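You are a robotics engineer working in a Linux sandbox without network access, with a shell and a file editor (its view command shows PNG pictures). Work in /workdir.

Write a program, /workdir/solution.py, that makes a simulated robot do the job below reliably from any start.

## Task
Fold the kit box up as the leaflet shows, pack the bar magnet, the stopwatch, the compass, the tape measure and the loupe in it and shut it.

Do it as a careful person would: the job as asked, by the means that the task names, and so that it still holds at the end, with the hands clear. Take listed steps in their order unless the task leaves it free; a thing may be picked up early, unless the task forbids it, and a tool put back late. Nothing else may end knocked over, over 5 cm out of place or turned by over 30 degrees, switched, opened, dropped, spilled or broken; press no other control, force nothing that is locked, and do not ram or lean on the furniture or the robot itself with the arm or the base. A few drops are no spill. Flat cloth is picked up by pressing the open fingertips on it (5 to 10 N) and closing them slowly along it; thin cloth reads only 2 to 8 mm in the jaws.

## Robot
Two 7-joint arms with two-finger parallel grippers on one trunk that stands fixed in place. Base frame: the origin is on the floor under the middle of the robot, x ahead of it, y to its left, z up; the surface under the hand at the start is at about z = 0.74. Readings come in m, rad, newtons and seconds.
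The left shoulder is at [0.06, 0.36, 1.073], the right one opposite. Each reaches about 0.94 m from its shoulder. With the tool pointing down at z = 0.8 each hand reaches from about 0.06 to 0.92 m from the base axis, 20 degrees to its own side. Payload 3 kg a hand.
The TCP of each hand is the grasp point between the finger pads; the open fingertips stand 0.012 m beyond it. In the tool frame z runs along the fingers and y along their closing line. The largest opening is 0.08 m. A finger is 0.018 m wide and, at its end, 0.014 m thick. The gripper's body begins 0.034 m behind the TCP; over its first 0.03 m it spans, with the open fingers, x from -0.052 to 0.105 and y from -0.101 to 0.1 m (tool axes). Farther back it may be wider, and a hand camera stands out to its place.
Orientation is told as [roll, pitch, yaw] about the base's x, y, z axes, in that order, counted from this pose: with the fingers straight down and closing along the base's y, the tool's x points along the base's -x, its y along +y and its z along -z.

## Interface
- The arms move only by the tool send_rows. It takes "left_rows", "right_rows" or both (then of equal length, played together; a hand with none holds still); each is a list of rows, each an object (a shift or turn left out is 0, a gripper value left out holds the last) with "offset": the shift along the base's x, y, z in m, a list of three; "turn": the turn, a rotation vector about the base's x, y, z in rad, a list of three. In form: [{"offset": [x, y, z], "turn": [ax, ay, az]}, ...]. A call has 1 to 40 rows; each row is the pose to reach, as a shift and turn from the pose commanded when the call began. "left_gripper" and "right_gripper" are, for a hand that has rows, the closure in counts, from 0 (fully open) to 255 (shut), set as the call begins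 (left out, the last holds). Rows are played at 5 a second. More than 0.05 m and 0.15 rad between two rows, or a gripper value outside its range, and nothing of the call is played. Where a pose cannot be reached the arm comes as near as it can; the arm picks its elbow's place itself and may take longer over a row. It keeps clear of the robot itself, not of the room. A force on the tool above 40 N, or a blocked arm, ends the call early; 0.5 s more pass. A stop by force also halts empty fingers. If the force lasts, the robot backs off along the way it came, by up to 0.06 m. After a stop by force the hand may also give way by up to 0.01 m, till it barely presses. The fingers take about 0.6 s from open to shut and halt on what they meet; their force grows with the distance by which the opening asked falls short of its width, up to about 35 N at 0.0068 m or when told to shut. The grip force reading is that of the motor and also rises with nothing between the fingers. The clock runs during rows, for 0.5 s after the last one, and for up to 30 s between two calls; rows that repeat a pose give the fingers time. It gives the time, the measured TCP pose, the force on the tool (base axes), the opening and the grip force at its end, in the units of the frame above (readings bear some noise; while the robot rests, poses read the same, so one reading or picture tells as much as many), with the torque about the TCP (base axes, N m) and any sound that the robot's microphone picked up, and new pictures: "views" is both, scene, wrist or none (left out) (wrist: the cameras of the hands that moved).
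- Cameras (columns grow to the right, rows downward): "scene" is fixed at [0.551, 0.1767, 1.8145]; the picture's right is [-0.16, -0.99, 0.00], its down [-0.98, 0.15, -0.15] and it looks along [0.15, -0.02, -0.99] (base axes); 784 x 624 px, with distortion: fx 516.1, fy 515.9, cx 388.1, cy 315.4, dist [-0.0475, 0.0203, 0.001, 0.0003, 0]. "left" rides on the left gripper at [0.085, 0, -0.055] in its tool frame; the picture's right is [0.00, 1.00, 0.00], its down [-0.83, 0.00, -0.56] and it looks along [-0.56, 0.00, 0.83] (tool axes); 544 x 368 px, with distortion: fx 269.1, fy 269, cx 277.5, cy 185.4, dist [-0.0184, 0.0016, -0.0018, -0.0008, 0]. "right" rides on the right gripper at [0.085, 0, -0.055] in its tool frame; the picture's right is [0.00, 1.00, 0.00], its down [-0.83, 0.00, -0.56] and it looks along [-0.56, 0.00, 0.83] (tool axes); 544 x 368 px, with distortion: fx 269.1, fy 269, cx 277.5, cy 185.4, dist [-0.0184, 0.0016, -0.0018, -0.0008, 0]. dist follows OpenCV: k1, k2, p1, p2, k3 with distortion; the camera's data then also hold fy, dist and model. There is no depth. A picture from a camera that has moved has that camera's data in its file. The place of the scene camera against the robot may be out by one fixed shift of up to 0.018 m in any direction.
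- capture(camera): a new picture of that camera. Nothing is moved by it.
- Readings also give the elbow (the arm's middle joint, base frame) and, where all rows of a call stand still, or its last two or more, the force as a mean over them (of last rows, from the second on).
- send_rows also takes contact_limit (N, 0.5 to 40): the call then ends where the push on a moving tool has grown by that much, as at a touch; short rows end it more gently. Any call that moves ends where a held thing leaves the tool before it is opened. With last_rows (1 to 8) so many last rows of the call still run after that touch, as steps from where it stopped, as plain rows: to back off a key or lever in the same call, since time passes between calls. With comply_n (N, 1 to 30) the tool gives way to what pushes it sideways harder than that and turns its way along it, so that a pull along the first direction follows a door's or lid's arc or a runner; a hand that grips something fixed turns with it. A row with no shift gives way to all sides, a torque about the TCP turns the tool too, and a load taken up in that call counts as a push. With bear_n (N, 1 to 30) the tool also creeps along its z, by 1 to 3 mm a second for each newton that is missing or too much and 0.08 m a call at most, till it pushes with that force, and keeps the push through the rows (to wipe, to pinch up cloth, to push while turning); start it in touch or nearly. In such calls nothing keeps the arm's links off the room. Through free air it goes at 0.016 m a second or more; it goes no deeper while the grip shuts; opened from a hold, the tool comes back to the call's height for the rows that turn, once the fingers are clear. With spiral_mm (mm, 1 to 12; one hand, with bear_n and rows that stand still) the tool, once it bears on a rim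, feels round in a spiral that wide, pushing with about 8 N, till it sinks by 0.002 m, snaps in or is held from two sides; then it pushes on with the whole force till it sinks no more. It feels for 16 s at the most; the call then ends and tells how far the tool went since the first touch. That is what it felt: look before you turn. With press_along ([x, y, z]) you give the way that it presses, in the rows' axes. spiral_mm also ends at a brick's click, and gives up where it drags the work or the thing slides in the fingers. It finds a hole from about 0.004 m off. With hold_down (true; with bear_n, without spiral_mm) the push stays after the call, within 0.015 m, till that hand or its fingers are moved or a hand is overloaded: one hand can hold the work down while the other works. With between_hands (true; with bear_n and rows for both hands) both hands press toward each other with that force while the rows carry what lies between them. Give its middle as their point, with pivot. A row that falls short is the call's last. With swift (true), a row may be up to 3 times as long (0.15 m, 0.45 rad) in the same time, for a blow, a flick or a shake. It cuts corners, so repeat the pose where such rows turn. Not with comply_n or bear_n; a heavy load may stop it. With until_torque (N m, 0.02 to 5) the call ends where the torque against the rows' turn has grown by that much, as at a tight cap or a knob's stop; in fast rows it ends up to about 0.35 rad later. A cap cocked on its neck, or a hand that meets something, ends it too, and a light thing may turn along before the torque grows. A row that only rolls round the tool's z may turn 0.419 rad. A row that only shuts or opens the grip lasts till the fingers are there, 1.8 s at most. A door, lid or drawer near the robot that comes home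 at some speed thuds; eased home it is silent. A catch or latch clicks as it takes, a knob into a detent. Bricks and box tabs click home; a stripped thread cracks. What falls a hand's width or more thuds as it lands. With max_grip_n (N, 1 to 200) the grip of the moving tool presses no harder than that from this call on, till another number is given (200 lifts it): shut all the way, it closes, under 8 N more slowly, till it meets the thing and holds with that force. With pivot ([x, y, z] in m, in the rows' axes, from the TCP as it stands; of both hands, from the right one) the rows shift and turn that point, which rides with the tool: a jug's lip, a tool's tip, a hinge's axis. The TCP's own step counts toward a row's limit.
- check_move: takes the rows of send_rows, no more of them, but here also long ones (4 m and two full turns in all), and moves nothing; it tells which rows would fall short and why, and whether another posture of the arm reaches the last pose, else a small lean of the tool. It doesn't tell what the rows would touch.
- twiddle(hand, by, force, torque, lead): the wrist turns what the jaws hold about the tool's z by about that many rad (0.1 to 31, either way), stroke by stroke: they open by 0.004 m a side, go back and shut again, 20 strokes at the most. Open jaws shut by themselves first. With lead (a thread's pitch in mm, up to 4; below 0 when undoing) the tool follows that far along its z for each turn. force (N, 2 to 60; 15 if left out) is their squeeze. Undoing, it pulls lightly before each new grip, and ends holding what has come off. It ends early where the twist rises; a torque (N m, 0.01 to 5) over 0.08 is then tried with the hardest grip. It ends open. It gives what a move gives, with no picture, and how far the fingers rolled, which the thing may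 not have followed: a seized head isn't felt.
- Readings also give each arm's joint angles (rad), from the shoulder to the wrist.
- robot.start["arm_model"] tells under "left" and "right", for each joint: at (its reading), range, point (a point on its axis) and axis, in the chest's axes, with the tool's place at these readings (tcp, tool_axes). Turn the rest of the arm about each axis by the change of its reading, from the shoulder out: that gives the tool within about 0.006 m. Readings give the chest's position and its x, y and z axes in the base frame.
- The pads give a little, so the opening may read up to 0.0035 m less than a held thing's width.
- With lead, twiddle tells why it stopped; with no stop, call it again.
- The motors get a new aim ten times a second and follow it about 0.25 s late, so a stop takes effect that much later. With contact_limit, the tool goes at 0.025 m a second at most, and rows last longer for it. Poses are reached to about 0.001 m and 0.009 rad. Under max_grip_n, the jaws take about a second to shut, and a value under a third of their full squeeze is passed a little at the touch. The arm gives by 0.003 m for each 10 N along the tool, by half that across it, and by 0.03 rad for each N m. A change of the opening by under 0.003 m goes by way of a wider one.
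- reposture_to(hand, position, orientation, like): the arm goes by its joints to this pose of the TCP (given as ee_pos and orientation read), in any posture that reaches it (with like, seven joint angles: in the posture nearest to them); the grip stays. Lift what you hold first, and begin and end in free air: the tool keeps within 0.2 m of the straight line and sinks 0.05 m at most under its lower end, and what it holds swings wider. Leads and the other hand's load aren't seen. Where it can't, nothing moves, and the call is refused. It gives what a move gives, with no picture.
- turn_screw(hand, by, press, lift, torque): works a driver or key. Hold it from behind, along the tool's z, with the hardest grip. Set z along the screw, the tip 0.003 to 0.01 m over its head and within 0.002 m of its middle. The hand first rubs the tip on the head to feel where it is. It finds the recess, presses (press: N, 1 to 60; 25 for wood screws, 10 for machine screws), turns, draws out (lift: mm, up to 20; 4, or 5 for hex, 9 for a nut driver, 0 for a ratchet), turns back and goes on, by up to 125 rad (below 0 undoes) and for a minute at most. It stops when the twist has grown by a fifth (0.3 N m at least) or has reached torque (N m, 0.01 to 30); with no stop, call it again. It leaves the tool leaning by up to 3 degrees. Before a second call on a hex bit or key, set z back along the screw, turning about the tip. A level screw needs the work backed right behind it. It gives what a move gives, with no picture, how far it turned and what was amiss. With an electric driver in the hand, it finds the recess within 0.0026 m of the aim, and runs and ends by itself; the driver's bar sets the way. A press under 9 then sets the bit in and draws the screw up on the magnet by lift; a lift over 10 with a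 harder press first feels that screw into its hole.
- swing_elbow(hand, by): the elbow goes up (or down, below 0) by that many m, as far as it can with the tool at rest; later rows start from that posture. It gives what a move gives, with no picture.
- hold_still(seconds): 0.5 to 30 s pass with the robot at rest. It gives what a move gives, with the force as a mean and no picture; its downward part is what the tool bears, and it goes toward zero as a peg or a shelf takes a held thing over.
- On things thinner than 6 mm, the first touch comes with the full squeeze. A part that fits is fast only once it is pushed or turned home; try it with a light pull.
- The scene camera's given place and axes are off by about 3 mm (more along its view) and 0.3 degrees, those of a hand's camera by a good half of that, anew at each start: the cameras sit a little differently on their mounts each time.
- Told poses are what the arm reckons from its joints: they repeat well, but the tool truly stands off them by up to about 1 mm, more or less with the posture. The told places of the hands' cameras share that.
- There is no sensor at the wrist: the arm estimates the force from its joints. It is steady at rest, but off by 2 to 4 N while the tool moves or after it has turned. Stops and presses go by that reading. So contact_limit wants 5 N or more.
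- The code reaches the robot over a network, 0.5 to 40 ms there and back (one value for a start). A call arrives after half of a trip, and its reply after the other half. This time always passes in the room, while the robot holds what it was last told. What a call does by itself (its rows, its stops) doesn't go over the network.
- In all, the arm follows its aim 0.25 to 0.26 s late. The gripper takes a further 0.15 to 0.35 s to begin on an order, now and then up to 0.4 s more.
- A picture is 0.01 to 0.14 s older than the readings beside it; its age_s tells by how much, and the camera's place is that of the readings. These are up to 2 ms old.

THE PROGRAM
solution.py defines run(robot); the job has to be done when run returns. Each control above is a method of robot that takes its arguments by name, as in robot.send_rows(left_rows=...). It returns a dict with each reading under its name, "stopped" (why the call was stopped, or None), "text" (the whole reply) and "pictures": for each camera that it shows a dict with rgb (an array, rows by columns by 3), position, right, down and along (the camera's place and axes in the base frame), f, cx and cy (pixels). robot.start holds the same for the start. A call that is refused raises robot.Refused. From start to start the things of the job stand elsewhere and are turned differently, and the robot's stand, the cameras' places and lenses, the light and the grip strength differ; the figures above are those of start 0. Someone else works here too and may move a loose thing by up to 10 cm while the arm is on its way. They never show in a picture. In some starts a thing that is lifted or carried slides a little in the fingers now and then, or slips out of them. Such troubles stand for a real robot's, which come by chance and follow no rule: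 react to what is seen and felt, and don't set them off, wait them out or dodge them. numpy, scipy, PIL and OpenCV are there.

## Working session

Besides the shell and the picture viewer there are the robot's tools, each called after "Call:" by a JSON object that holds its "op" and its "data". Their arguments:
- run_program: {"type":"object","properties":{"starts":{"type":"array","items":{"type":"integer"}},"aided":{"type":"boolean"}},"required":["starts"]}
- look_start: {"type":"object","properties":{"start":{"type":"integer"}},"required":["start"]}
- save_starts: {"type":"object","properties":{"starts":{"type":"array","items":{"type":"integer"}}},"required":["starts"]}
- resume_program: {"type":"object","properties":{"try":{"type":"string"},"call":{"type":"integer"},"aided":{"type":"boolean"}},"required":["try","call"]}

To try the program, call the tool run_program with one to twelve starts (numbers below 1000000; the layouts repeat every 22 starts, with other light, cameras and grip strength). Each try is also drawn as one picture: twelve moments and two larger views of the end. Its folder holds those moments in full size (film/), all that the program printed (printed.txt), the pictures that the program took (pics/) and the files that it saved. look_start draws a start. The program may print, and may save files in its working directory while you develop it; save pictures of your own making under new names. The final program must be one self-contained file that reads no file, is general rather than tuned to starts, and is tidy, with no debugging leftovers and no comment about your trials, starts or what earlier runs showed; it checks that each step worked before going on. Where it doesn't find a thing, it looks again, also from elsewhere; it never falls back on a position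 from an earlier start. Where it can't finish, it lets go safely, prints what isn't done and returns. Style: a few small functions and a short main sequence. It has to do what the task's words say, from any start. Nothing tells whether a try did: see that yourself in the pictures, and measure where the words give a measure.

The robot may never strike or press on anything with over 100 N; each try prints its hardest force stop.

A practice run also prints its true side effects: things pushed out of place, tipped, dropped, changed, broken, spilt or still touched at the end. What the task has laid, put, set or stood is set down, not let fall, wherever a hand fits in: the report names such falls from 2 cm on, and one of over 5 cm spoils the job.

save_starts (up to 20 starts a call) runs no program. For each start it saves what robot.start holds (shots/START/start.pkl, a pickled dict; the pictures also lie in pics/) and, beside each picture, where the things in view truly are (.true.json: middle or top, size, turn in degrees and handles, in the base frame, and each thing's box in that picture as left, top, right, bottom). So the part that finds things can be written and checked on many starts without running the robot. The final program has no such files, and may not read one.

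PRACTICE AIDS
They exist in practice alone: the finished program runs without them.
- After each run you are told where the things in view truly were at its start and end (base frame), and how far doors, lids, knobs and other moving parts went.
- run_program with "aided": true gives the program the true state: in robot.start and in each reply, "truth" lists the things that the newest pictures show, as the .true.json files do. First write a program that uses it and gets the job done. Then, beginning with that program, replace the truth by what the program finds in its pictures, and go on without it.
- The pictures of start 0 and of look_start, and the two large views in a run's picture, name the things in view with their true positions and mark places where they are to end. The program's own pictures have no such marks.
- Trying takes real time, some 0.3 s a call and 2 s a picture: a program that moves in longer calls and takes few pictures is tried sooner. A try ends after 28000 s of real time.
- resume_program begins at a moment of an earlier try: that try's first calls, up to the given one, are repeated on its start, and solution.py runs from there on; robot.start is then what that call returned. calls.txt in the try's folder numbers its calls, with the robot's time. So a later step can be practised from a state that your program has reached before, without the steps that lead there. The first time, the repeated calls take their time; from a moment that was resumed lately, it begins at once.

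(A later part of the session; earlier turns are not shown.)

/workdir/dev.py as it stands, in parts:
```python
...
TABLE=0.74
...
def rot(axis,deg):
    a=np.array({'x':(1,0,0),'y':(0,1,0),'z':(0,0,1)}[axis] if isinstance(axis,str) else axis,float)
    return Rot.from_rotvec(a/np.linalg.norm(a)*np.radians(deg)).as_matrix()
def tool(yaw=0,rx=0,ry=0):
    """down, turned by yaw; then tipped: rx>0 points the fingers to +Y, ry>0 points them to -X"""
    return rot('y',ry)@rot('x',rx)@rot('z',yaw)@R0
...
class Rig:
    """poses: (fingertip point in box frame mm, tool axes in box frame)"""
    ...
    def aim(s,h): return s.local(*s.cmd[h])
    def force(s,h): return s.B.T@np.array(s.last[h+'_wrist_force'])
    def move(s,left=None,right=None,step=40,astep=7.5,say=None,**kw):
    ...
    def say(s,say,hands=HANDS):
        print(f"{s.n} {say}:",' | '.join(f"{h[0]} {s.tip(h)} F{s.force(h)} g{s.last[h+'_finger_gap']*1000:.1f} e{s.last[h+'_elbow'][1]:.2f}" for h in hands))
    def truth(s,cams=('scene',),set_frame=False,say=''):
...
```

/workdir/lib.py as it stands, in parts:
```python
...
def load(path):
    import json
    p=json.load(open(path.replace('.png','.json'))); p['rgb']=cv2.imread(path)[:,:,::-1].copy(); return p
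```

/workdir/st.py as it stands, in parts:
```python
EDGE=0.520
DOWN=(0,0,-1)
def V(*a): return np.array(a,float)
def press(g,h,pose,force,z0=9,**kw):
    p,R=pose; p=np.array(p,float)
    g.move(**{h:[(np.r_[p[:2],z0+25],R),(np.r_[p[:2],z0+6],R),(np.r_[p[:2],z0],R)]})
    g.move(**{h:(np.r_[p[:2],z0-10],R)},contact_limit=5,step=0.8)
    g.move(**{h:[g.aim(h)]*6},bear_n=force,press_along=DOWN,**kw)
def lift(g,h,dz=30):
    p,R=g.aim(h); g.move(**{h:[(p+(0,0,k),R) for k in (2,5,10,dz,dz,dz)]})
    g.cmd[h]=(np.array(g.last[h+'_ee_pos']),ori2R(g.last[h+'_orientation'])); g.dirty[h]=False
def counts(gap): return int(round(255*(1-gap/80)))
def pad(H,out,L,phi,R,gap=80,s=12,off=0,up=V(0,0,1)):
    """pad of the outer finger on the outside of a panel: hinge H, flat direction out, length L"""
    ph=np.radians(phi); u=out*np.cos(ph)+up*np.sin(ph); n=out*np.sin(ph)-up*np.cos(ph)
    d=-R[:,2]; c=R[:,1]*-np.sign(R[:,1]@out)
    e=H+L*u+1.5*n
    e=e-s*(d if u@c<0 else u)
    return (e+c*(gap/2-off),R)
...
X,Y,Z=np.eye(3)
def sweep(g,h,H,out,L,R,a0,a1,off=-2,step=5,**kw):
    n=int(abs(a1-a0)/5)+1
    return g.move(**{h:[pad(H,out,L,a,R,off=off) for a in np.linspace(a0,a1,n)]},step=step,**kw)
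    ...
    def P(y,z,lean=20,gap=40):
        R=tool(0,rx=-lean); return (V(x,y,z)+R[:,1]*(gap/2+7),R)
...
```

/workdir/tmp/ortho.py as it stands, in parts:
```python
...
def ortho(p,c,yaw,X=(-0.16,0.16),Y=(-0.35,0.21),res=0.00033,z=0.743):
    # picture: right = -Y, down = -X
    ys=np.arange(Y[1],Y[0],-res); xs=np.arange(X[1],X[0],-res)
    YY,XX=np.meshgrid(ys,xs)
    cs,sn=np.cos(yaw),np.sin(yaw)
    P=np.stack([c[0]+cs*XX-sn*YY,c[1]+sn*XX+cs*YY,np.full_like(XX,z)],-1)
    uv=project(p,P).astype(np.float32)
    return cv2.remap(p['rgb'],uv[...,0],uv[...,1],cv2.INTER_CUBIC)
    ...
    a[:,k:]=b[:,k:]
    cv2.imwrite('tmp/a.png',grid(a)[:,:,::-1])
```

```bash
cd /workdir
tail -1 runs/028_start0/calls.txt; python - <<'EOF'
import sys,glob; sys.path.insert(0,'tmp')
from ortho import *
f=sorted(glob.glob('runs/028_start0/pics/*_right.png'))[-1]
X=(0.0,0.14);Y=(-0.345,-0.07);res=0.00025
a=ortho(load(f),(0.58,0.038),np.radians(-1.25),X,Y,res)
for y in range(-340,-70,10):
    for x in range(0,141,10):
        c=(int((Y[1]-y/1000)/res),int((X[1]-x/1000)/res)); cv2.circle(a,c,1,(0,255,255),-1)
        if x==0 and y%20==0: cv2.putText(a,str(y),(c[0]-16,c[1]-6),0,0.45,(255,255,0),1)
        if y==-80 and x%20==0: cv2.putText(a,str(x),(4,c[1]+4),0,0.45,(255,255,0),1)
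cv2.imwrite('tmp/a.png',a[:,:,::-1])
EOF
```

```text
153 262.9 s capture
```

View /workdir/tmp/a.png

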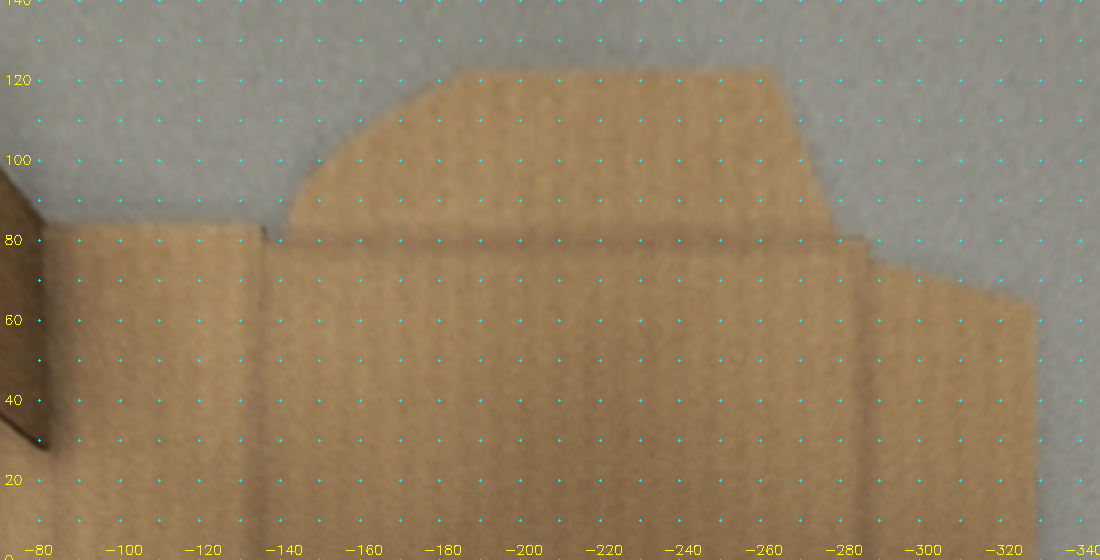

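```bash
cd /workdir
cat >> st.py <<'EOF'
RHOLD=tool(90,rx=-36)
def rock(g,h,piv,deg,force,**kw):
    p,R=g.aim(h); Q=rot('y',deg)
    g.move(**{h:[(piv+Q@(p-piv),Q@R)]*(4 if deg>0 else 1)},astep=1,bear_n=force,press_along=DOWN,hold_down=True,**kw)
def wings(g,top=145):
    e=(EDGE-g.o[0])*1000; yh=-172; ys=-250
    Rf=tool(90,rx=14,ry=22); Rn=tool(90,rx=14,ry=-20); H=V(82,ys,2.5)
    g.move(right=(pad(H,X,42,0,Rf,off=12)[0]+(0,0,130),Rf),right_gripper=0)
    g.move(left=(V(e+24,-60,150),RHOLD),left_gripper=0); g.move(left=(V(e+24,yh,90),RHOLD),say='over')
    press(g,'left',((e+24,yh,0),RHOLD),12,z0=13)
    piv=V(e,yh,0); rock(g,'left',piv,-10,12,say='rock'); g.truth()
    c=Rf[:,1]*-np.sign(Rf[0,1])
    g.move(right=[(V(132,ys,40)+40*c,Rf),(V(132,ys,6)+40*c,Rf),(V(112,ys,6)+40*c,Rf)],step=8,say='under')
    rock(g,'left',piv,11,22,say='back'); g.truth()
    sweep(g,'right',H,X,42,Rf,25,top,say='far'); g.truth(('right',))
    g.r.hold_still(seconds=5)
    sweep(g,'right',H,X,42,Rf,top-5,75,off=3,step=10); lift(g,'right',70)
    lift(g,'left',12); g.truth(('scene','right'),True)
    g.move(left=[(V(5,yh,22),RHOLD)]*3,left_gripper=counts(50))
    press(g,'left',((5,yh,0),RHOLD),25,z0=13,hold_down=True)
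    H=V(-82,ys,2.5); p,R=pad(H,-X,42,0,Rn,off=8,s=16)
    g.move(right=[(V(20,ys-40,110),tool(90,rx=14)),(V(p[0],p[1],110),R)])
    g.move(right=[(p+(0,0,30),R),(p,R)],step=15,say='near under')
    sweep(g,'right',H,-X,42,Rn,0,top,say='near'); g.truth(('right',))
    g.r.hold_still(seconds=5)
    sweep(g,'right',H,-X,42,Rn,top-5,75,off=3,step=10); lift(g,'right',70); g.truth(('scene','right'),True)
EOF
cat > e1.py <<'EOF'
def run(robot):
    g=Rig(robot); g.truth(('scene',),True)
    wings(g)
EOF
cat dev.py st.py e1.py > solution.py
```

```text
(no output)
```

Call:
{"op": "resume_program", "data": {"try": "runs/028_start0", "call": 152, "aided": true}}

```text
start 0: the program ran to its end; ended at 333 s after 33 calls; force stops 0; side effects: kit box lid is still touched; picture: runs/029_start0/film.png
truly, at the start (base frame, m): kit box middle [0.732, 0.029, 0.741], turned 177.0 degrees; bar magnet middle [0.75, 0.37, 0.748], turned -79.0 degrees; kit box inside top [0.732, 0.027, 0.743], turned 177.0 degrees; stopwatch middle [0.815, -0.362, 0.748], turned -69.0 degrees; compass middle [0.585, 0.304, 0.748], turned -109.0 degrees; tape measure middle [0.905, 0.254, 0.749], turned -109.0 degrees; loupe middle [0.684, -0.37, 0.751], turned -77.0 degrees; kit box right lid wing middle [0.62, -0.179, 0.741], turned to 0.0 degrees (shut 90.0, open 0.0); kit box lid flap middle [0.717, -0.278, 0.741], turned to 0.0 degrees (shut 90.0, open 0.0); kit box lid middle [0.722, -0.18, 0.741], turned to 0.0 degrees (shut 90.0, open 0.0); kit box right back ear middle [0.615, -0.073, 0.741], turned to 0.0 degrees (shut 90.0, open 0.0); kit box left lid wing middle [0.824, -0.188, 0.741], turned to 0.0 degrees (shut 90.0, open 0.0); kit box back wall middle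 [0.727, -0.078, 0.741], turned to -0.0 degrees (shut 90.0, open 0.0); kit box right front ear middle [0.625, 0.142, 0.741], turned to -0.0 degrees (shut 90.0, open 0.0); kit box left back ear middle [0.839, -0.083, 0.741], turned to 0.0 degrees (shut 90.0, open 0.0); kit box inner wall middle [0.74, 0.193, 0.741], turned to -0.0 degrees (shut 90.0, open 0.0)
truly, at the end (base frame, m): kit box middle [0.582, 0.036, 0.742], turned 179.0 degrees; bar magnet middle [0.75, 0.37, 0.748], turned -79.0 degrees; kit box inside top [0.582, 0.035, 0.743], turned 179.0 degrees; stopwatch middle [0.815, -0.362, 0.748], turned -69.0 degrees; compass middle [0.585, 0.304, 0.748], turned -109.0 degrees; tape measure middle [0.905, 0.254, 0.749], turned -109.0 degrees; loupe middle [0.684, -0.37, 0.751], turned -77.0 degrees; kit box lid middle [0.579, -0.173, 0.741], turned to 0.1 degrees (shut 90.0, open 0.0); kit box back wall middle [0.581, -0.071, 0.741], turned to -0.1 degrees (shut 90.0, open 0.0); kit box left lid wing middle [0.664, -0.177, 0.761], turned to 83.7 degrees (shut 90.0, open 0.0); kit box right lid wing middle [0.495, -0.175, 0.761], turned to 82.5 degrees (shut 90.0, open 0.0); kit box left back ear middle [0.639, -0.044, 0.767], turned to 87.8 degrees (shut 90.0, open 0.0); kit box right back ear middle [0.523, -0.041, 0.767], turned to 90.3 degrees (shut 90.0, open 0.0); kit box lid flap middle [0.578, -0.27, 0.741], turned to 0.1 degrees (shut 90.0, open 0.0); kit box left side middle [0.669, 0.035, 0.767], turned to 89.1 degrees (shut 90.0, open 0.0); kit box right side middle [0.495, 0.037, 0.767], turned to 89.1 degrees (shut 90.0, open 0.0)
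truly, parts that move: kit box right lid wing turns from 90 (shut) to 0 (open) degrees: 0 at the start, -0.1 to 141.9 on the way, 82.5 at the end; kit box lid flap turns from 90 (shut) to 0 (open) degrees: 0 at the start, 0 to 0.1 on the way, 0.1 at the end; kit box lid turns from 90 (shut) to 0 (open) degrees: 0 at the start, 0 to 0.2 on the way, 0.1 at the end; kit box right back ear turns from 90 (shut) to 0 (open) degrees: 0 at the start, 0 to 96.9 on the way, 90.3 at the end; kit box left lid wing turns from 90 (shut) to 0 (open) degrees: 0 at the start, 0 to 144.2 on the way, 83.7 at the end; kit box back wall turns from 90 (shut) to 0 (open) degrees: -0 at the start, -0.2 to -0 on the way, -0.1 at the end; kit box right front ear turns from 90 (shut) to 0 (open) degrees: -0 at the start, -0 to 90.6 on the way, 89.6 at the end; kit box left back ear turns from 90 (shut) to 0 (open) degrees: 0 at the start, 0 to 87.9 on the way, 87.8 at the end
   T  box [0.58, 0.038, 0.742] yaw -1.2 tilt 0 nFE=90 fBE=88 FW=89 WT=88 IW=91
4 over: l [ -35.8 -171.3   89.9] F[ 1.5  3.4 -5.4] g79.9 e0.21
8 rock: l [ -37.1 -172.4   12.3] F[-3.6  1.3 13.6] g79.9 e0.21
   T  box [0.579, 0.038, 0.751] yaw -1.0 tilt 9 nS=89 fS=89 nFE=90 nBE=97 fBE=88 IW=91
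10 under: r [  76.6 -250.1   22.1] F[11.4 -3.8  7.1] g79.9 e-0.38
11 back: l [ -34.9 -172.5    9.3] F[-7.6  3.6 22.9] g79.7 e0.20
   T  box [0.58, 0.038, 0.742] yaw -1.0 tilt 0 nS=89 fS=89 nBE=96 fBE=88 IW=91 fW=32
13 far: r [  20.4 -249.2   38.2] F[10.3 -3.5  4.9] g79.9 e-0.39
   T  box [0.581, 0.037, 0.742] yaw -1.4 tilt 0 nS=89 fS=89 nBE=96 fBE=88 IW=91 fW=143
   T  box [0.581, 0.038, 0.741] yaw -1.4 tilt 0 nS=89 fS=89 nBE=93 fBE=88 IW=91 fW=84
25 near under: r [ -87.5 -246.1   -2.6] F[ 4.6 -3.2  4.3] g79.9 e-0.39
26 near: r [ -18.8 -249.8   37.1] F[ 1.9 -1.9  5.5] g79.9 e-0.37
   T  box [0.582, 0.036, 0.742] yaw -0.8 tilt 0 nS=89 fS=89 nBE=90 fBE=88 IW=91 nW=142 fW=84
   T  box [0.582, 0.036, 0.742] yaw -0.8 tilt 0 nS=89 fS=89 nBE=90 fBE=88 nW=82 fW=84
```

```bash
cd /workdir
cat >> st.py <<'EOF'
def side_face(H,out,L,phi,R,finger,gap=80,s=12,off=0,up=V(0,0,1)):
    """flank of one finger (the one towards `finger`) on the outside of a panel"""
    ph=np.radians(phi); u=out*np.cos(ph)+up*np.sin(ph); n=out*np.sin(ph)-up*np.cos(ph)
    d=-R[:,2]; c=R[:,0]*-np.sign(R[:,0]@out)
    e=H+L*u+1.5*n-s*(d if u@c<0 else u)
    return (e-c*(9+off)-R[:,1]*np.sign(R[:,1]@finger)*(gap/2+7),R)
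RFL=tool(90,rx=24)
def flap(g,top=140):
    H=V(-61,-285.6,2.5); P=lambda a,**k: side_face(H,-Y,43.4,a,RFL,X,**k)
    p,R=P(0,off=8,s=16)
    g.move(right=[(V(p[0],-270,110),R),(V(p[0],p[1],90),R)])
    g.move(right=[(p+(0,0,30),R),(p,R)],step=15,say='flap under')
    g.move(right=[P(a,off=-2) for a in range(0,top+1,5)],step=5,say='flap'); g.truth(('right',))
    g.r.hold_still(seconds=5)
    g.move(right=[P(a,off=4) for a in range(top-5,59,-10)],step=10); lift(g,'right',40); lift(g,'left',70); g.truth(('scene','right'),True)
def grip_front(g,x=30):
    R=tool(0)
    g.move(left=[(V(x,-20,130),tool(45,rx=-15)),(V(x,78,100),R)],left_gripper=counts(40))
    g.move(left=[(V(x,78,30),R)],step=25)
    g.move(left=[(V(x,78,30),R)]*3,left_gripper=255,say='front held')
def raise_lid(g):
    H=V(-66,-81.5,2.5); P=lambda a,**k: side_face(H,-Y,205,a,RFL,X,**k)
    p,R=P(0,off=16,s=20)
    g.move(right=[(V(p[0],p[1],70),R),(p,R)],step=20,say='lid under')
    for a0,a1 in ((0,20),(23,50),(53,83)):
        g.move(right=[P(a,off=-1,s=18) for a in range(a0,a1+1,2)],step=10,say=f'lid {a1}'); g.truth(('scene','left'))
EOF
cat > e1.py <<'EOF'
def run(robot):
    g=Rig(robot); g.truth(('scene',),True)
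    g.dirty['left']=True
    p,R=g.aim('left'); g.move(left=(p+(-16,0,0),R),step=4,bear_n=22,press_along=DOWN,hold_down=True); g.truth(('scene','right'),True)
    flap(g); print('FLAP END',g.n); grip_front(g); raise_lid(g)
EOF
cat dev.py st.py e1.py > solution.py; tail -1 runs/029_start0/calls.txt
```

```text
185 332.8 s capture
```

Call:
{"op": "resume_program", "data": {"try": "runs/029_start0", "call": 183, "aided": true}}

```text
start 0: the program ran to its end; ended at 375 s after 27 calls; force stops 0; side effects: kit box front is still touched; kit box inner is still touched; kit box lid is still touched; picture: runs/030_start0/film.png
truly, at the start (base frame, m): kit box middle [0.732, 0.029, 0.741], turned 177.0 degrees; bar magnet middle [0.75, 0.37, 0.748], turned -79.0 degrees; kit box inside top [0.732, 0.027, 0.743], turned 177.0 degrees; stopwatch middle [0.815, -0.362, 0.748], turned -69.0 degrees; compass middle [0.585, 0.304, 0.748], turned -109.0 degrees; tape measure middle [0.905, 0.254, 0.749], turned -109.0 degrees; loupe middle [0.684, -0.37, 0.751], turned -77.0 degrees; kit box right lid wing middle [0.62, -0.179, 0.741], turned to 0.0 degrees (shut 90.0, open 0.0); kit box lid flap middle [0.717, -0.278, 0.741], turned to 0.0 degrees (shut 90.0, open 0.0); kit box lid middle [0.722, -0.18, 0.741], turned to 0.0 degrees (shut 90.0, open 0.0); kit box right back ear middle [0.615, -0.073, 0.741], turned to 0.0 degrees (shut 90.0, open 0.0); kit box left lid wing middle [0.824, -0.188, 0.741], turned to 0.0 degrees (shut 90.0, open 0.0); kit box back wall middle [0.727, -0.078, 0.741], turned to -0.0 degrees (shut 90.0, open 0.0); kit box right front ear middle [0.625, 0.142, 0.741], turned to -0.0 degrees (shut 90.0, open 0.0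); kit box left back ear middle [0.839, -0.083, 0.741], turned to 0.0 degrees (shut 90.0, open 0.0); kit box inner wall middle [0.74, 0.193, 0.741], turned to -0.0 degrees (shut 90.0, open 0.0)
truly, at the end (base frame, m): kit box middle [0.568, 0.039, 0.743], turned 179.0 degrees; bar magnet middle [0.75, 0.37, 0.748], turned -79.0 degrees; kit box inside top [0.568, 0.037, 0.745], turned 179.0 degrees; stopwatch middle [0.815, -0.362, 0.748], turned -69.0 degrees; compass middle [0.585, 0.304, 0.748], turned -109.0 degrees; tape measure middle [0.905, 0.254, 0.749], turned -109.0 degrees; loupe middle [0.684, -0.37, 0.751], turned -77.0 degrees; kit box wall top middle [0.569, 0.117, 0.793], turned to 88.0 degrees (shut 90.0, open 0.0); kit box inner wall middle [0.569, 0.114, 0.768], turned to 92.6 degrees (shut 90.0, open 0.0); kit box front wall middle [0.569, 0.12, 0.767], turned to 90.3 degrees (shut 90.0, open 0.0); kit box right lid wing middle [0.481, -0.039, 0.875], turned to 82.4 degrees (shut 90.0, open 0.0); kit box left side middle [0.655, 0.037, 0.769], turned to 89.1 degrees (shut 90.0, open 0.0); kit box lid flap middle [0.566, -0.044, 0.952], turned to 79.1 degrees (shut 90.0, open 0.0); kit box lid middle [0.566, -0.06, 0.87], turned to 11.5 degrees (shut 90.0, open 0.0); kit box right side middle [0.481, 0.041, 0.769], turned to 89.1 degrees (shut 90.0, open 0.0); kit box left back ear middle [0.625, -0.041, 0.77], turned to 88.4 degrees (shut 90.0, open 0.0)
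truly, parts that move: kit box right lid wing turns from 90 (shut) to 0 (open) degrees: 0 at the start, -0.1 to 141.9 on the way, 82.4 at the end; kit box lid flap turns from 90 (shut) to 0 (open) degrees: 0 at the start, 0 to 136.3 on the way, 79.1 at the end; kit box lid turns from 90 (shut) to 0 (open) degrees: 0 at the start, 0 to 13.4 on the way, 11.5 at the end; kit box right back ear turns from 90 (shut) to 0 (open) degrees: 0 at the start, 0 to 96.9 on the way, 90.2 at the end; kit box left lid wing turns from 90 (shut) to 0 (open) degrees: 0 at the start, 0 to 144.2 on the way, 83.7 at the end; kit box back wall turns from 90 (shut) to 0 (open) degrees: -0 at the start, -0.2 to -0 on the way, -0 at the end; kit box right front ear turns from 90 (shut) to 0 (open) degrees: -0 at the start, -0 to 89.6 on the way, 89.6 at the end; kit box left back ear turns from 90 (shut) to 0 (open) degrees: 0 at the start, 0 to 88.4 on the way, 88.4 at the end
   T  box [0.582, 0.036, 0.742] yaw -0.8 tilt 0 nS=89 fS=89 nBE=90 fBE=88 nW=82 fW=84
   T  box [0.571, 0.038, 0.742] yaw -1.0 tilt 0 nS=89 fS=89 nBE=90 fBE=88 nW=82 fW=84
6 flap under: r [-107.2 -338.6  -19.9] F[ 4.8 -3.1  3.7] g79.9 e-0.49
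7 flap: r [-106.9 -269.4   22.3] F[ 6.1 -5.3  5.2] g79.9 e-0.45
   T  box [0.571, 0.038, 0.742] yaw -1.3 tilt 0 nS=89 fS=89 nBE=90 fBE=88 nW=82 fW=84 FL=136
   T  box [0.567, 0.039, 0.741] yaw -1.3 tilt 0 nS=89 fS=89 nBE=90 fBE=88 nW=82 fW=84 FL=79
FLAP END 13
16 front held: l [29.9 77.6 29.4] F[-1.5 -2.6  4.6] g9.4 e0.26
17 lid under: r [-112.2 -301.9  -26.8] F[ 5.3 -3.3  3.2] g79.9 e-0.47
18 lid 20: r [-113.4 -275.1   52.7] F[ 6.4 -3.6  1.5] g79.9 e-0.44
   T  box [0.568, 0.038, 0.743] yaw -1.0 tilt 1 nS=89 fS=89 fBE=88 FW=90 WT=88 IW=93 LID=10 nW=82 FL=79
21 lid 50: r [-112.9 -218.4  136.9] F[ 3.3 -4.6  2.6] g79.9 e-0.38
   T  box [0.568, 0.038, 0.743] yaw -1.0 tilt 1 nS=89 fS=89 fBE=88 FW=90 WT=88 IW=93 LID=13 nW=82 FL=79
24 lid 83: r [-112.8 -113.2  185.1] F[ 5.5 -2.7  3.6] g79.9 e-0.34
   T  box [0.568, 0.039, 0.743] yaw -1.0 tilt 1 nS=89 fS=89 fBE=88 FW=90 WT=88 IW=93 LID=12 nW=82 FL=79
```

```bash
cd /workdir
python - <<'EOF'
import json
t=json.load(open('/workdir/shots/0/pics/000_scene.true.json'))
t=t['things'] if isinstance(t,dict) else t
for x in t:
    if 'kit' not in x['name']: print({k:v for k,v in x.items() if k!='box'})
EOF
tail -1 runs/030_start0/calls.txt
cat >> st.py <<'EOF'
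# name: closing direction in the item's own frame (None = round), width, place in the box, closing direction there
ITEMS={'stopwatch':(0,50,(36,-33),-45),'loupe':(0,34,(-42,-38),45),'compass':(None,45,(-39,26),-45),'tape measure':(None,48,(39,26),45),'bar magnet':(90,18,(0,14),0)}
def wrap(a,period=180): return (a+period/2)%period-period/2
def to_box(g,p): return g.B.T@(np.array([p[0],p[1],TABLE])-g.o)*1000
def pick(g,h,p,R,width,z=5):
    g.move(**{h:[(p+(0,0,110),R)],h+'_gripper':counts(min(80,width+30))})
    g.move(**{h:[(p+(0,0,30),R),(p+(0,0,z+6),R),(p+(0,0,z),R)]},step=30)
    g.move(**{h:[(p+(0,0,z),R)]*6,h+'_gripper':255},max_grip_n=20,say='picked')
    g.move(**{h:[(p+(0,0,z+10),R),(p+(0,0,110),R)]},step=25)
def put(g,h,p,R,width,z):
    g.move(**{h:[(p+(0,0,110),R)]},step=30)
    g.move(**{h:[(p+(0,0,z+15),R),(p+(0,0,z+5),R),(p+(0,0,z),R)]},step=25,say='put')
    g.move(**{h:[(p+(0,0,z),R)]*4,h+'_gripper':counts(width+7)},max_grip_n=200)
    g.move(**{h:[(p+(0,0,z+10),R),(p+(0,0,110),R)]},step=25)
def pack(g):
    T=dict(g.truth(('scene','left','right')))
    byaw=np.degrees(np.arctan2(g.B[1,0],g.B[0,0]))
    for name,(own,width,place,there) in ITEMS.items():
        t=T[name]; p=to_box(g,t['centre']); h='left' if t['centre'][1]>0 else 'right'; s=1 if h=='left' else -1
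        yaw=0 if own is None else wrap(t['yaw']-byaw+own-90,90 if name=='loupe' else 180)
        g.move(**{h:[(g.aim(h)[0]*(1,1,0)+(0,0,230),g.aim(h)[1]),(V(80,s*300,230),tool(yaw))]})
        if np.hypot(t['centre'][0]-0.06,t['centre'][1]-s*0.36)>0.785:
            R=tool(yaw+180*(abs(yaw)<30)*-s,ry=-22); pick(g,h,p,R,width,z=7); p=p-(130,0,0)*V(1,1,1)+(0,-s*40,0); put(g,h,p,R,width,7.5)
        pick(g,h,p,tool(yaw),width)
        end=yaw+wrap(there-90-yaw)
        g.move(**{h:[(p+(0,0,230 if s<0 else 110),tool(yaw)),(V(*place,230 if s<0 else 110),tool(end))]},step=35)
        put(g,h,V(*place,0),tool(end),width,11)
        g.move(**{h:[(V(*place,230),tool(end)),(V(40,s*300,230),tool(end))]})
    T=g.truth(('scene',),True)
    print({n:to_box(g,T[n]['centre'])[:2] for n in ITEMS if n in T})
EOF
cat > e1.py <<'EOF'
def run(robot):
    g=Rig(robot); g.truth(('scene',),True)
    H=V(-66,-81.5,2.5); P=lambda a,**k: side_face(H,-Y,205,a,RFL,X,**k)
    g.move(right=[P(a,off=-1,s=18) for a in range(85,98,2)]+[P(97,off=-1,s=18)]*20,step=10); g.truth(('scene','left'))
    g.move(right=[P(a,off=4,s=18) for a in range(95,44,-5)],step=20); lift(g,'right',80)
    g.move(left=[g.aim('left')]*3,left_gripper=counts(40)); lift(g,'left',200); g.move(left=(V(40,300,230),tool(0)),right=(V(0,-330,250),tool(45))); g.truth(('scene','left','right'),True)
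    print('LID END',g.n); pack(g)
EOF
cat dev.py st.py e1.py > solution.py
```

```text
{'name': 'bar magnet', 'centre': [0.75, 0.37, 0.748], 'size': [0.072, 0.018, 0.016], 'yaw': -79.0, 'tilt': 0, 'foot_top_z': [0.74, 0.756]}
{'name': 'stopwatch', 'centre': [0.815, -0.362, 0.748], 'size': [0.05, 0.059, 0.017], 'yaw': -69.0, 'tilt': 0, 'foot_top_z': [0.74, 0.757]}
{'name': 'compass', 'centre': [0.585, 0.304, 0.748], 'size': [0.045, 0.045, 0.017], 'yaw': -109.0, 'tilt': 0, 'foot_top_z': [0.74, 0.757]}
{'name': 'tape measure', 'centre': [0.905, 0.254, 0.749], 'size': [0.048, 0.048, 0.018], 'yaw': -109.0, 'tilt': 0, 'foot_top_z': [0.74, 0.758]}
{'name': 'loupe', 'centre': [0.684, -0.37, 0.751], 'size': [0.034, 0.034, 0.022], 'yaw': -77.0, 'tilt': 0, 'foot_top_z': [0.74, 0.762]}
210 374.9 s capture
```

Call:
{"op": "resume_program", "data": {"try": "runs/030_start0", "call": 208, "aided": true}}

```text
start 0: the program ran to its end; ended at 521 s after 79 calls; force stops 1, the hardest at 40 N; side effects: none; picture: runs/031_start0/film.png
truly, at the start (base frame, m): kit box middle [0.732, 0.029, 0.741], turned 177.0 degrees; bar magnet middle [0.75, 0.37, 0.748], turned -79.0 degrees; kit box inside top [0.732, 0.027, 0.743], turned 177.0 degrees; stopwatch middle [0.815, -0.362, 0.748], turned -69.0 degrees; compass middle [0.585, 0.304, 0.748], turned -109.0 degrees; tape measure middle [0.905, 0.254, 0.749], turned -109.0 degrees; loupe middle [0.684, -0.37, 0.751], turned -77.0 degrees; kit box right lid wing middle [0.62, -0.179, 0.741], turned to 0.0 degrees (shut 90.0, open 0.0); kit box lid flap middle [0.717, -0.278, 0.741], turned to 0.0 degrees (shut 90.0, open 0.0); kit box lid middle [0.722, -0.18, 0.741], turned to 0.0 degrees (shut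 90.0, open 0.0); kit box right back ear middle [0.615, -0.073, 0.741], turned to 0.0 degrees (shut 90.0, open 0.0); kit box left lid wing middle [0.824, -0.188, 0.741], turned to 0.0 degrees (shut 90.0, open 0.0); kit box back wall middle [0.727, -0.078, 0.741], turned to -0.0 degrees (shut 90.0, open 0.0); kit box right front ear middle [0.625, 0.142, 0.741], turned to -0.0 degrees (shut 90.0, open 0.0); kit box left back ear middle [0.839, -0.083, 0.741], turned to 0.0 degrees (shut 90.0, open 0.0); kit box inner wall middle [0.74, 0.193, 0.741], turned to -0.0 degrees (shut 90.0, open 0.0)
truly, at the end (base frame, m): kit box middle [0.568, 0.038, 0.741], turned 179.0 degrees; bar magnet middle [0.569, 0.053, 0.751], turned -91.0 degrees; kit box inside top [0.568, 0.036, 0.743], turned 179.0 degrees; stopwatch middle [0.603, 0.005, 0.751], turned -46.0 degrees; compass middle [0.625, 0.23, 0.748], turned -122.0 degrees; tape measure middle [0.61, 0.063, 0.752], turned -155.0 degrees; loupe middle [0.525, 0.002, 0.754], turned -136.0 degrees; kit box lid flap middle [0.564, -0.196, 0.885], turned to 79.1 degrees (shut 90.0, open 0.0); kit box left lid wing middle [0.649, -0.137, 0.837], turned to 83.7 degrees (shut 90.0, open 0.0); kit box lid middle [0.565, -0.145, 0.819], turned to -0.2 degrees (shut 90.0, open 0.0); kit box right lid wing middle [0.481, -0.134, 0.837], turned to 82.4 degrees (shut 90.0, open 0.0); kit box wall top middle [0.57, 0.116, 0.793], turned to 86.9 degrees (shut 90.0, open 0.0); kit box back wall middle [0.566, -0.064, 0.757], turned to 37.7 degrees (shut 90.0, open 0.0); kit box left back ear middle [0.625, -0.044, 0.767], turned to 84.8 degrees (shut 90.0, open 0.0); kit box front wall middle [0.57, 0.119, 0.767], turned to 89.4 degrees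 (shut 90.0, open 0.0); kit box right back ear middle [0.508, -0.041, 0.767], turned to 87.0 degrees (shut 90.0, open 0.0)
truly, parts that move: kit box right lid wing turns from 90 (shut) to 0 (open) degrees: 0 at the start, 0 to 82.5 on the way, 82.4 at the end; kit box lid flap turns from 90 (shut) to 0 (open) degrees: 0 at the start, 0 to 136.3 on the way, 79.1 at the end; kit box lid turns from 90 (shut) to 0 (open) degrees: 0 at the start, -0.2 to 13.4 on the way, -0.2 at the end; kit box right back ear turns from 90 (shut) to 0 (open) degrees: 0 at the start, 0 to 90.3 on the way, 87 at the end; kit box left lid wing turns from 90 (shut) to 0 (open) degrees: 0 at the start, 0 to 83.7 on the way, 83.7 at the end; kit box back wall turns from 90 (shut) to 0 (open) degrees: -0 at the start, -0.1 to 89.6 on the way, 37.7 at the end; kit box right front ear turns from 90 (shut) to 0 (open) degrees: -0 at the start, -0 to 89.6 on the way, 89.6 at the end; kit box left back ear turns from 90 (shut) to 0 (open) degrees: 0 at the start, 0 to 89.6 on the way, 84.8 at the end
   T  box [0.568, 0.038, 0.743] yaw -1.0 tilt 1 nS=89 fS=89 nBE=90 fBE=88 BW=74 LID=12 nW=82 fW=84 FL=79
   T  box [0.568, 0.038, 0.742] yaw -1.0 tilt 0 nS=89 fS=89 nBE=90 fBE=90 FW=90 WT=88 IW=93 BW=90 LID=9 nW=82 fW=84 FL=79
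   T  box [0.568, 0.039, 0.741] yaw -1.0 tilt 0 nFE=90 fBE=89 FW=89 WT=87 IW=92 BW=38 nW=82 fW=84 FL=79
LID END 12
   T  box [0.568, 0.039, 0.741] yaw -1.0 tilt 0 nFE=90 FW=89 WT=87 IW=92 BW=38 nW=82 fW=84 FL=79
19 picked: r [ 254.1 -396.6    4.8] F[ 2.5 -2.9  0.7] g48.2 e-0.27
23 put: r [ 35.6 -32.9  10.3] F[ 4.  -3.8  1.3] g48.2 e-0.09
30 picked: r [ 122.2 -407.3    4.1] F[ 1.8 -2.9  2.2] g33.6 e-0.20
34 put: r [-42.7 -37.5  10.1] F[-4.4  0.5  0.3] g33.6 e-0.06
  ! 40 None ['stopped in row 5 (left hand): the force on the tool passed its limit at 40 N (the readings are from after the stop); the commanded pose is now the measured one']
41 picked: l [ 12.2 264.9   6.7] F[-1.9 -3.   5.5] g45.4 e0.32
45 put: l [-39.3  26.   12.6] F[-0.7 -1.6  2.9] g0.0 e0.22
52 picked: l [332.8 220.7   8.3] F[-6.2 -6.5 10.5] g45.6 e0.34
55 put: l [203.3 181.1   8.9] F[-5.9 -7.  11.6] g45.6 e0.33
60 picked: l [202.8 180.9   6.1] F[-1.  -2.8  5.2] g46.3 e0.26
64 put: l [38.9 25.5 12.5] F[-2.7 -4.6  7.4] g46.1 e0.22
71 picked: l [176.3 334.1   6.6] F[-4.2 -5.1  8.9] g18.0 e0.33
75 put: l [ 1.5 13.1 21.5] F[-10.3  -3.   27.2] g18.0 e0.21
   T  box [0.568, 0.038, 0.741] yaw -1.0 tilt 0 fBE=85 FW=89 WT=87 IW=92 BW=38 nW=82 fW=84 FL=79
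{'stopwatch': array([ 35.6, -32.4]), 'loupe': array([-42.4, -36.7]), 'compass': array([ 53.6, 193. ]), 'tape measure': array([41.6, 25.7]), 'bar magnet': array([ 0.7, 15. ])}
```

```bash
cd /workdir
tail -1 runs/031_start0/calls.txt
cat >> st.py <<'EOF'
def lid_pose(a,bw=90,s=20,x=0,off=-1):
    """right flank on the lid, whose direction is a; back wall at bw"""
    R=tool(90,rx=np.interp(a,(90,160),(24,0)))
    H=V(x,-81.5-51.3*np.cos(np.radians(bw)),2.5+51.3*np.sin(np.radians(bw)))
    return side_face(H,-Y,152.8,a,R,X,s=s,off=off)
EOF
cat > e1.py <<'EOF'
def run(robot):
    g=Rig(robot); g.truth(('scene',),True)
    p,R=lid_pose(30,30,off=20)
    g.move(left=(V(40,215,70),tool(-75,rx=-20)),right=[(p+(0,0,120),R),(p,R)],right_gripper=0)
    g.move(right=[lid_pose(a+10,a) for a in range(25,91,5)],step=20); g.truth(('left',))
    a0=100
    for a1 in (125,135,145,155,161,167,173,180):
        g.move(right=[lid_pose(a) for a in np.arange(a0+2,a1+0.1,2)]+[lid_pose(a1)],step=6,say=f'lid {a1}'); g.truth(('left',)); a0=a1
        if g.force('right')[2]>15: break
    g.r.hold_still(seconds=6)
    lift(g,'right',60); g.truth(('scene','left'))
EOF
cat dev.py st.py e1.py > solution.py
```

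```text
287 520.6 s capture
```

Call:
{"op": "resume_program", "data": {"try": "runs/031_start0", "call": 286, "aided": true}}

```text
start 0: the program ran to its end; ended at 551 s after 24 calls; force stops 1, the hardest at 40 N; side effects: kit box lid is still touched; picture: runs/032_start0/film.png
truly, at the start (base frame, m): kit box middle [0.732, 0.029, 0.741], turned 177.0 degrees; bar magnet middle [0.75, 0.37, 0.748], turned -79.0 degrees; kit box inside top [0.732, 0.027, 0.743], turned 177.0 degrees; stopwatch middle [0.815, -0.362, 0.748], turned -69.0 degrees; compass middle [0.585, 0.304, 0.748], turned -109.0 degrees; tape measure middle [0.905, 0.254, 0.749], turned -109.0 degrees; loupe middle [0.684, -0.37, 0.751], turned -77.0 degrees; kit box right lid wing middle [0.62, -0.179, 0.741], turned to 0.0 degrees (shut 90.0, open 0.0); kit box lid flap middle [0.717, -0.278, 0.741], turned to 0.0 degrees (shut 90.0, open 0.0); kit box lid middle [0.722, -0.18, 0.741], turned to 0.0 degrees (shut 90.0, open 0.0); kit box right back ear middle [0.615, -0.073, 0.741], turned to 0.0 degrees (shut 90.0, open 0.0); kit box left lid wing middle [0.824, -0.188, 0.741], turned to 0.0 degrees (shut 90.0, open 0.0); kit box back wall middle [0.727, -0.078, 0.741], turned to -0.0 degrees (shut 90.0, open 0.0); kit box right front ear middle [0.625, 0.142, 0.741], turned to -0.0 degrees (shut 90.0, open 0.0); kit box left back ear middle [0.839, -0.083, 0.741], turned to 0.0 degrees (shut 90.0, open 0.0); kit box inner wall middle [0.74, 0.193, 0.741], turned to -0.0 degrees (shut 90.0, open 0.0)
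truly, at the end (base frame, m): kit box middle [0.568, 0.04, 0.741], turned 179.0 degrees; compass middle [0.625, 0.23, 0.748], turned -122.0 degrees; kit box lid flap middle [0.57, 0.114, 0.85], turned to 39.0 degrees (shut 90.0, open 0.0); kit box right lid wing middle [0.485, 0.037, 0.807], turned to 87.3 degrees (shut 90.0, open 0.0); kit box lid middle [0.568, 0.024, 0.824], turned to 70.9 degrees (shut 90.0, open 0.0); kit box wall top middle [0.57, 0.119, 0.793], turned to 86.9 degrees (shut 90.0, open 0.0); kit box right side middle [0.481, 0.042, 0.767], turned to 89.1 degrees (shut 90.0, open 0.0); kit box front wall middle [0.57, 0.122, 0.767], turned to 89.4 degrees (shut 90.0, open 0.0); kit box left lid wing middle [0.651, 0.033, 0.807], turned to 87.3 degrees (shut 90.0, open 0.0); kit box right back ear middle [0.508, -0.037, 0.767], turned to 89.2 degrees (shut 90.0, open 0.0); kit box back wall middle [0.566, -0.044, 0.767], turned to 84.9 degrees (shut 90.0, open 0.0); kit box left side middle [0.655, 0.038, 0.767], turned to 89.1 degrees (shut 90.0, open 0.0); kit box left back ear middle [0.625, -0.04, 0.767], turned to 89.2 degrees (shut 90.0, open 0.0)
truly, parts that move: kit box right lid wing turns from 90 (shut) to 0 (open) degrees: 0 at the start, 0 to 87.8 on the way, 87.3 at the end; kit box lid flap turns from 90 (shut) to 0 (open) degrees: 0 at the start, 0 to 79.1 on the way, 39 at the end; kit box lid turns from 90 (shut) to 0 (open) degrees: 0 at the start, -0.2 to 87.5 on the way, 70.9 at the end; kit box right back ear turns from 90 (shut) to 0 (open) degrees: 0 at the start, 0 to 90.2 on the way, 89.2 at the end; kit box left lid wing turns from 90 (shut) to 0 (open) degrees: 0 at the start, 0 to 87.6 on the way, 87.3 at the end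; kit box back wall turns from 90 (shut) to 0 (open) degrees: -0 at the start, -0 to 90.5 on the way, 84.9 at the end; kit box right front ear turns from 90 (shut) to 0 (open) degrees: -0 at the start, -0 to -0 on the way, -0 at the end; kit box left back ear turns from 90 (shut) to 0 (open) degrees: 0 at the start, 0 to 89.6 on the way, 89.2 at the end
   T  box [0.568, 0.038, 0.741] yaw -1.0 tilt 0 fBE=85 FW=89 WT=87 IW=92 BW=38 nW=82 fW=84 FL=79
   T  box [0.568, 0.038, 0.741] yaw -1.0 tilt 0 nBE=90 FW=89 WT=87 IW=92 BW=90 LID=10 nW=82 fW=84 FL=79
5 lid 125: r [-46.5 -14.  162.2] F[ 5.  -4.9  3. ] g79.4 e-0.31
   T  box [0.568, 0.039, 0.741] yaw -1.0 tilt 0 nS=89 nBE=90 FW=89 WT=87 IW=92 LID=34 nW=82 fW=84 FL=79
7 lid 135: r [-46.7   3.5 147.9] F[ 2.7 -4.6  2.3] g79.4 e-0.29
   T  box [0.568, 0.039, 0.741] yaw -1.0 tilt 0 nS=89 nBE=90 FW=89 WT=87 IW=92 LID=44 nW=85 fW=85 FL=79
9 lid 145: r [-46.3  18.4 130.4] F[ 7.  -4.2  4.1] g79.4 e-0.28
   T  box [0.568, 0.04, 0.741] yaw -1.0 tilt 0 nS=89 nBE=90 FW=89 WT=87 IW=92 LID=54 nW=87 fW=87 FL=79
11 lid 155: r [-46.7  29.9 111.3] F[ 5.5 -5.5  4. ] g79.7 e-0.26
   T  box [0.568, 0.04, 0.741] yaw -1.0 tilt 0 nS=89 nBE=90 FW=89 WT=87 IW=92 LID=64 nW=87 fW=87 FL=79
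13 lid 161: r [-46.9  35.6  98.7] F[ 6.  -4.   3.7] g79.4 e-0.25
   T  box [0.568, 0.04, 0.741] yaw -1.0 tilt 0 nS=89 nBE=90 FW=89 WT=87 IW=92 LID=70 nW=87 fW=87 FL=79
15 lid 167: r [-46.9  39.3  85.4] F[ 3.5 -4.4  3.4] g79.4 e-0.25
   T  box [0.568, 0.04, 0.741] yaw -1.0 tilt 0 nS=89 nBE=90 FW=89 WT=87 IW=92 LID=76 nW=88 fW=88 FL=78
17 lid 173: r [-46.5  42.1  71.9] F[ 4.7 -4.6  3.9] g79.4 e-0.24
   T  box [0.568, 0.04, 0.741] yaw -1.0 tilt 0 nS=89 nBE=90 FW=89 WT=87 IW=92 LID=82 nW=88 fW=88 FL=62
19 lid 180: r [-46.2  43.6  58.8] F[ 0.6 -6.3 11. ] g79.2 e-0.24
   T  box [0.568, 0.04, 0.741] yaw -1.0 tilt 0 nS=89 nBE=90 FW=89 WT=87 IW=92 BW=90 LID=87 nW=88 FL=22
   T  box [0.568, 0.04, 0.741] yaw -1.0 tilt 0 nS=89 fS=89 nBE=89 fBE=89 FW=89 WT=87 IW=92 BW=85 LID=71 nW=87 fW=87 FL=39
```

```bash
cd /workdir
python - <<'EOF'
s=open('st.py').read()
s=s[:s.index('def lid_pose')]+'''def lid_pose(a,bw=90,x=0,off=-1):
    """rear pad on the lid, whose direction is a; back wall at bw"""
    R=tool(0,rx=np.interp(a,(55,110,150,160,168,180),(30,0,-12,-14,-9,0)))
    s=np.interp(a,(110,135,150,156,161,180),(16,30,44,50,74,79))
    H=V(x,-81.5-51.3*np.cos(np.radians(bw)),2.5+51.3*np.sin(np.radians(bw)))
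    return pad(H,-Y,152.8,a,R,s=s,off=off)
def shut(g):
    p,R=lid_pose(30,30,off=20)
    g.move(left=(V(40,235,70),tool(-75,rx=-20)),right=[(p+(0,0,120),R),(p,R)],right_gripper=0)
    g.move(right=[lid_pose(a+10,a) for a in range(25,91,5)],step=20); g.truth(('left',))
    a0=100
    for a1 in (140,156,161,165,170,180):
        g.move(right=[lid_pose(a) for a in np.arange(a0+1,a1+0.1,1 if a1>150 else 3)]+[lid_pose(a1)],step=6,say=f'lid {a1}'); g.truth(('left','right')); a0=a1
        if g.force('right')[2]>15: break
'''
open('st.py','w').write(s)
EOF
cat > e1.py <<'EOF'
def run(robot):
    g=Rig(robot); g.truth(('scene',),True)
    shut(g)
    g.r.hold_still(seconds=6)
    lift(g,'right',60); g.truth(('scene','left'))
    R=tool(90); press(g,'right',((0,58,0),R),20,z0=66); g.say('pressed'); g.truth(('left','right')); g.r.hold_still(seconds=6)
    lift(g,'right',60); g.truth(('scene','left')); g.r.hold_still(seconds=20); g.truth(('scene','left'))
EOF
cat dev.py st.py e1.py > solution.py
```

```text
(no output)
```

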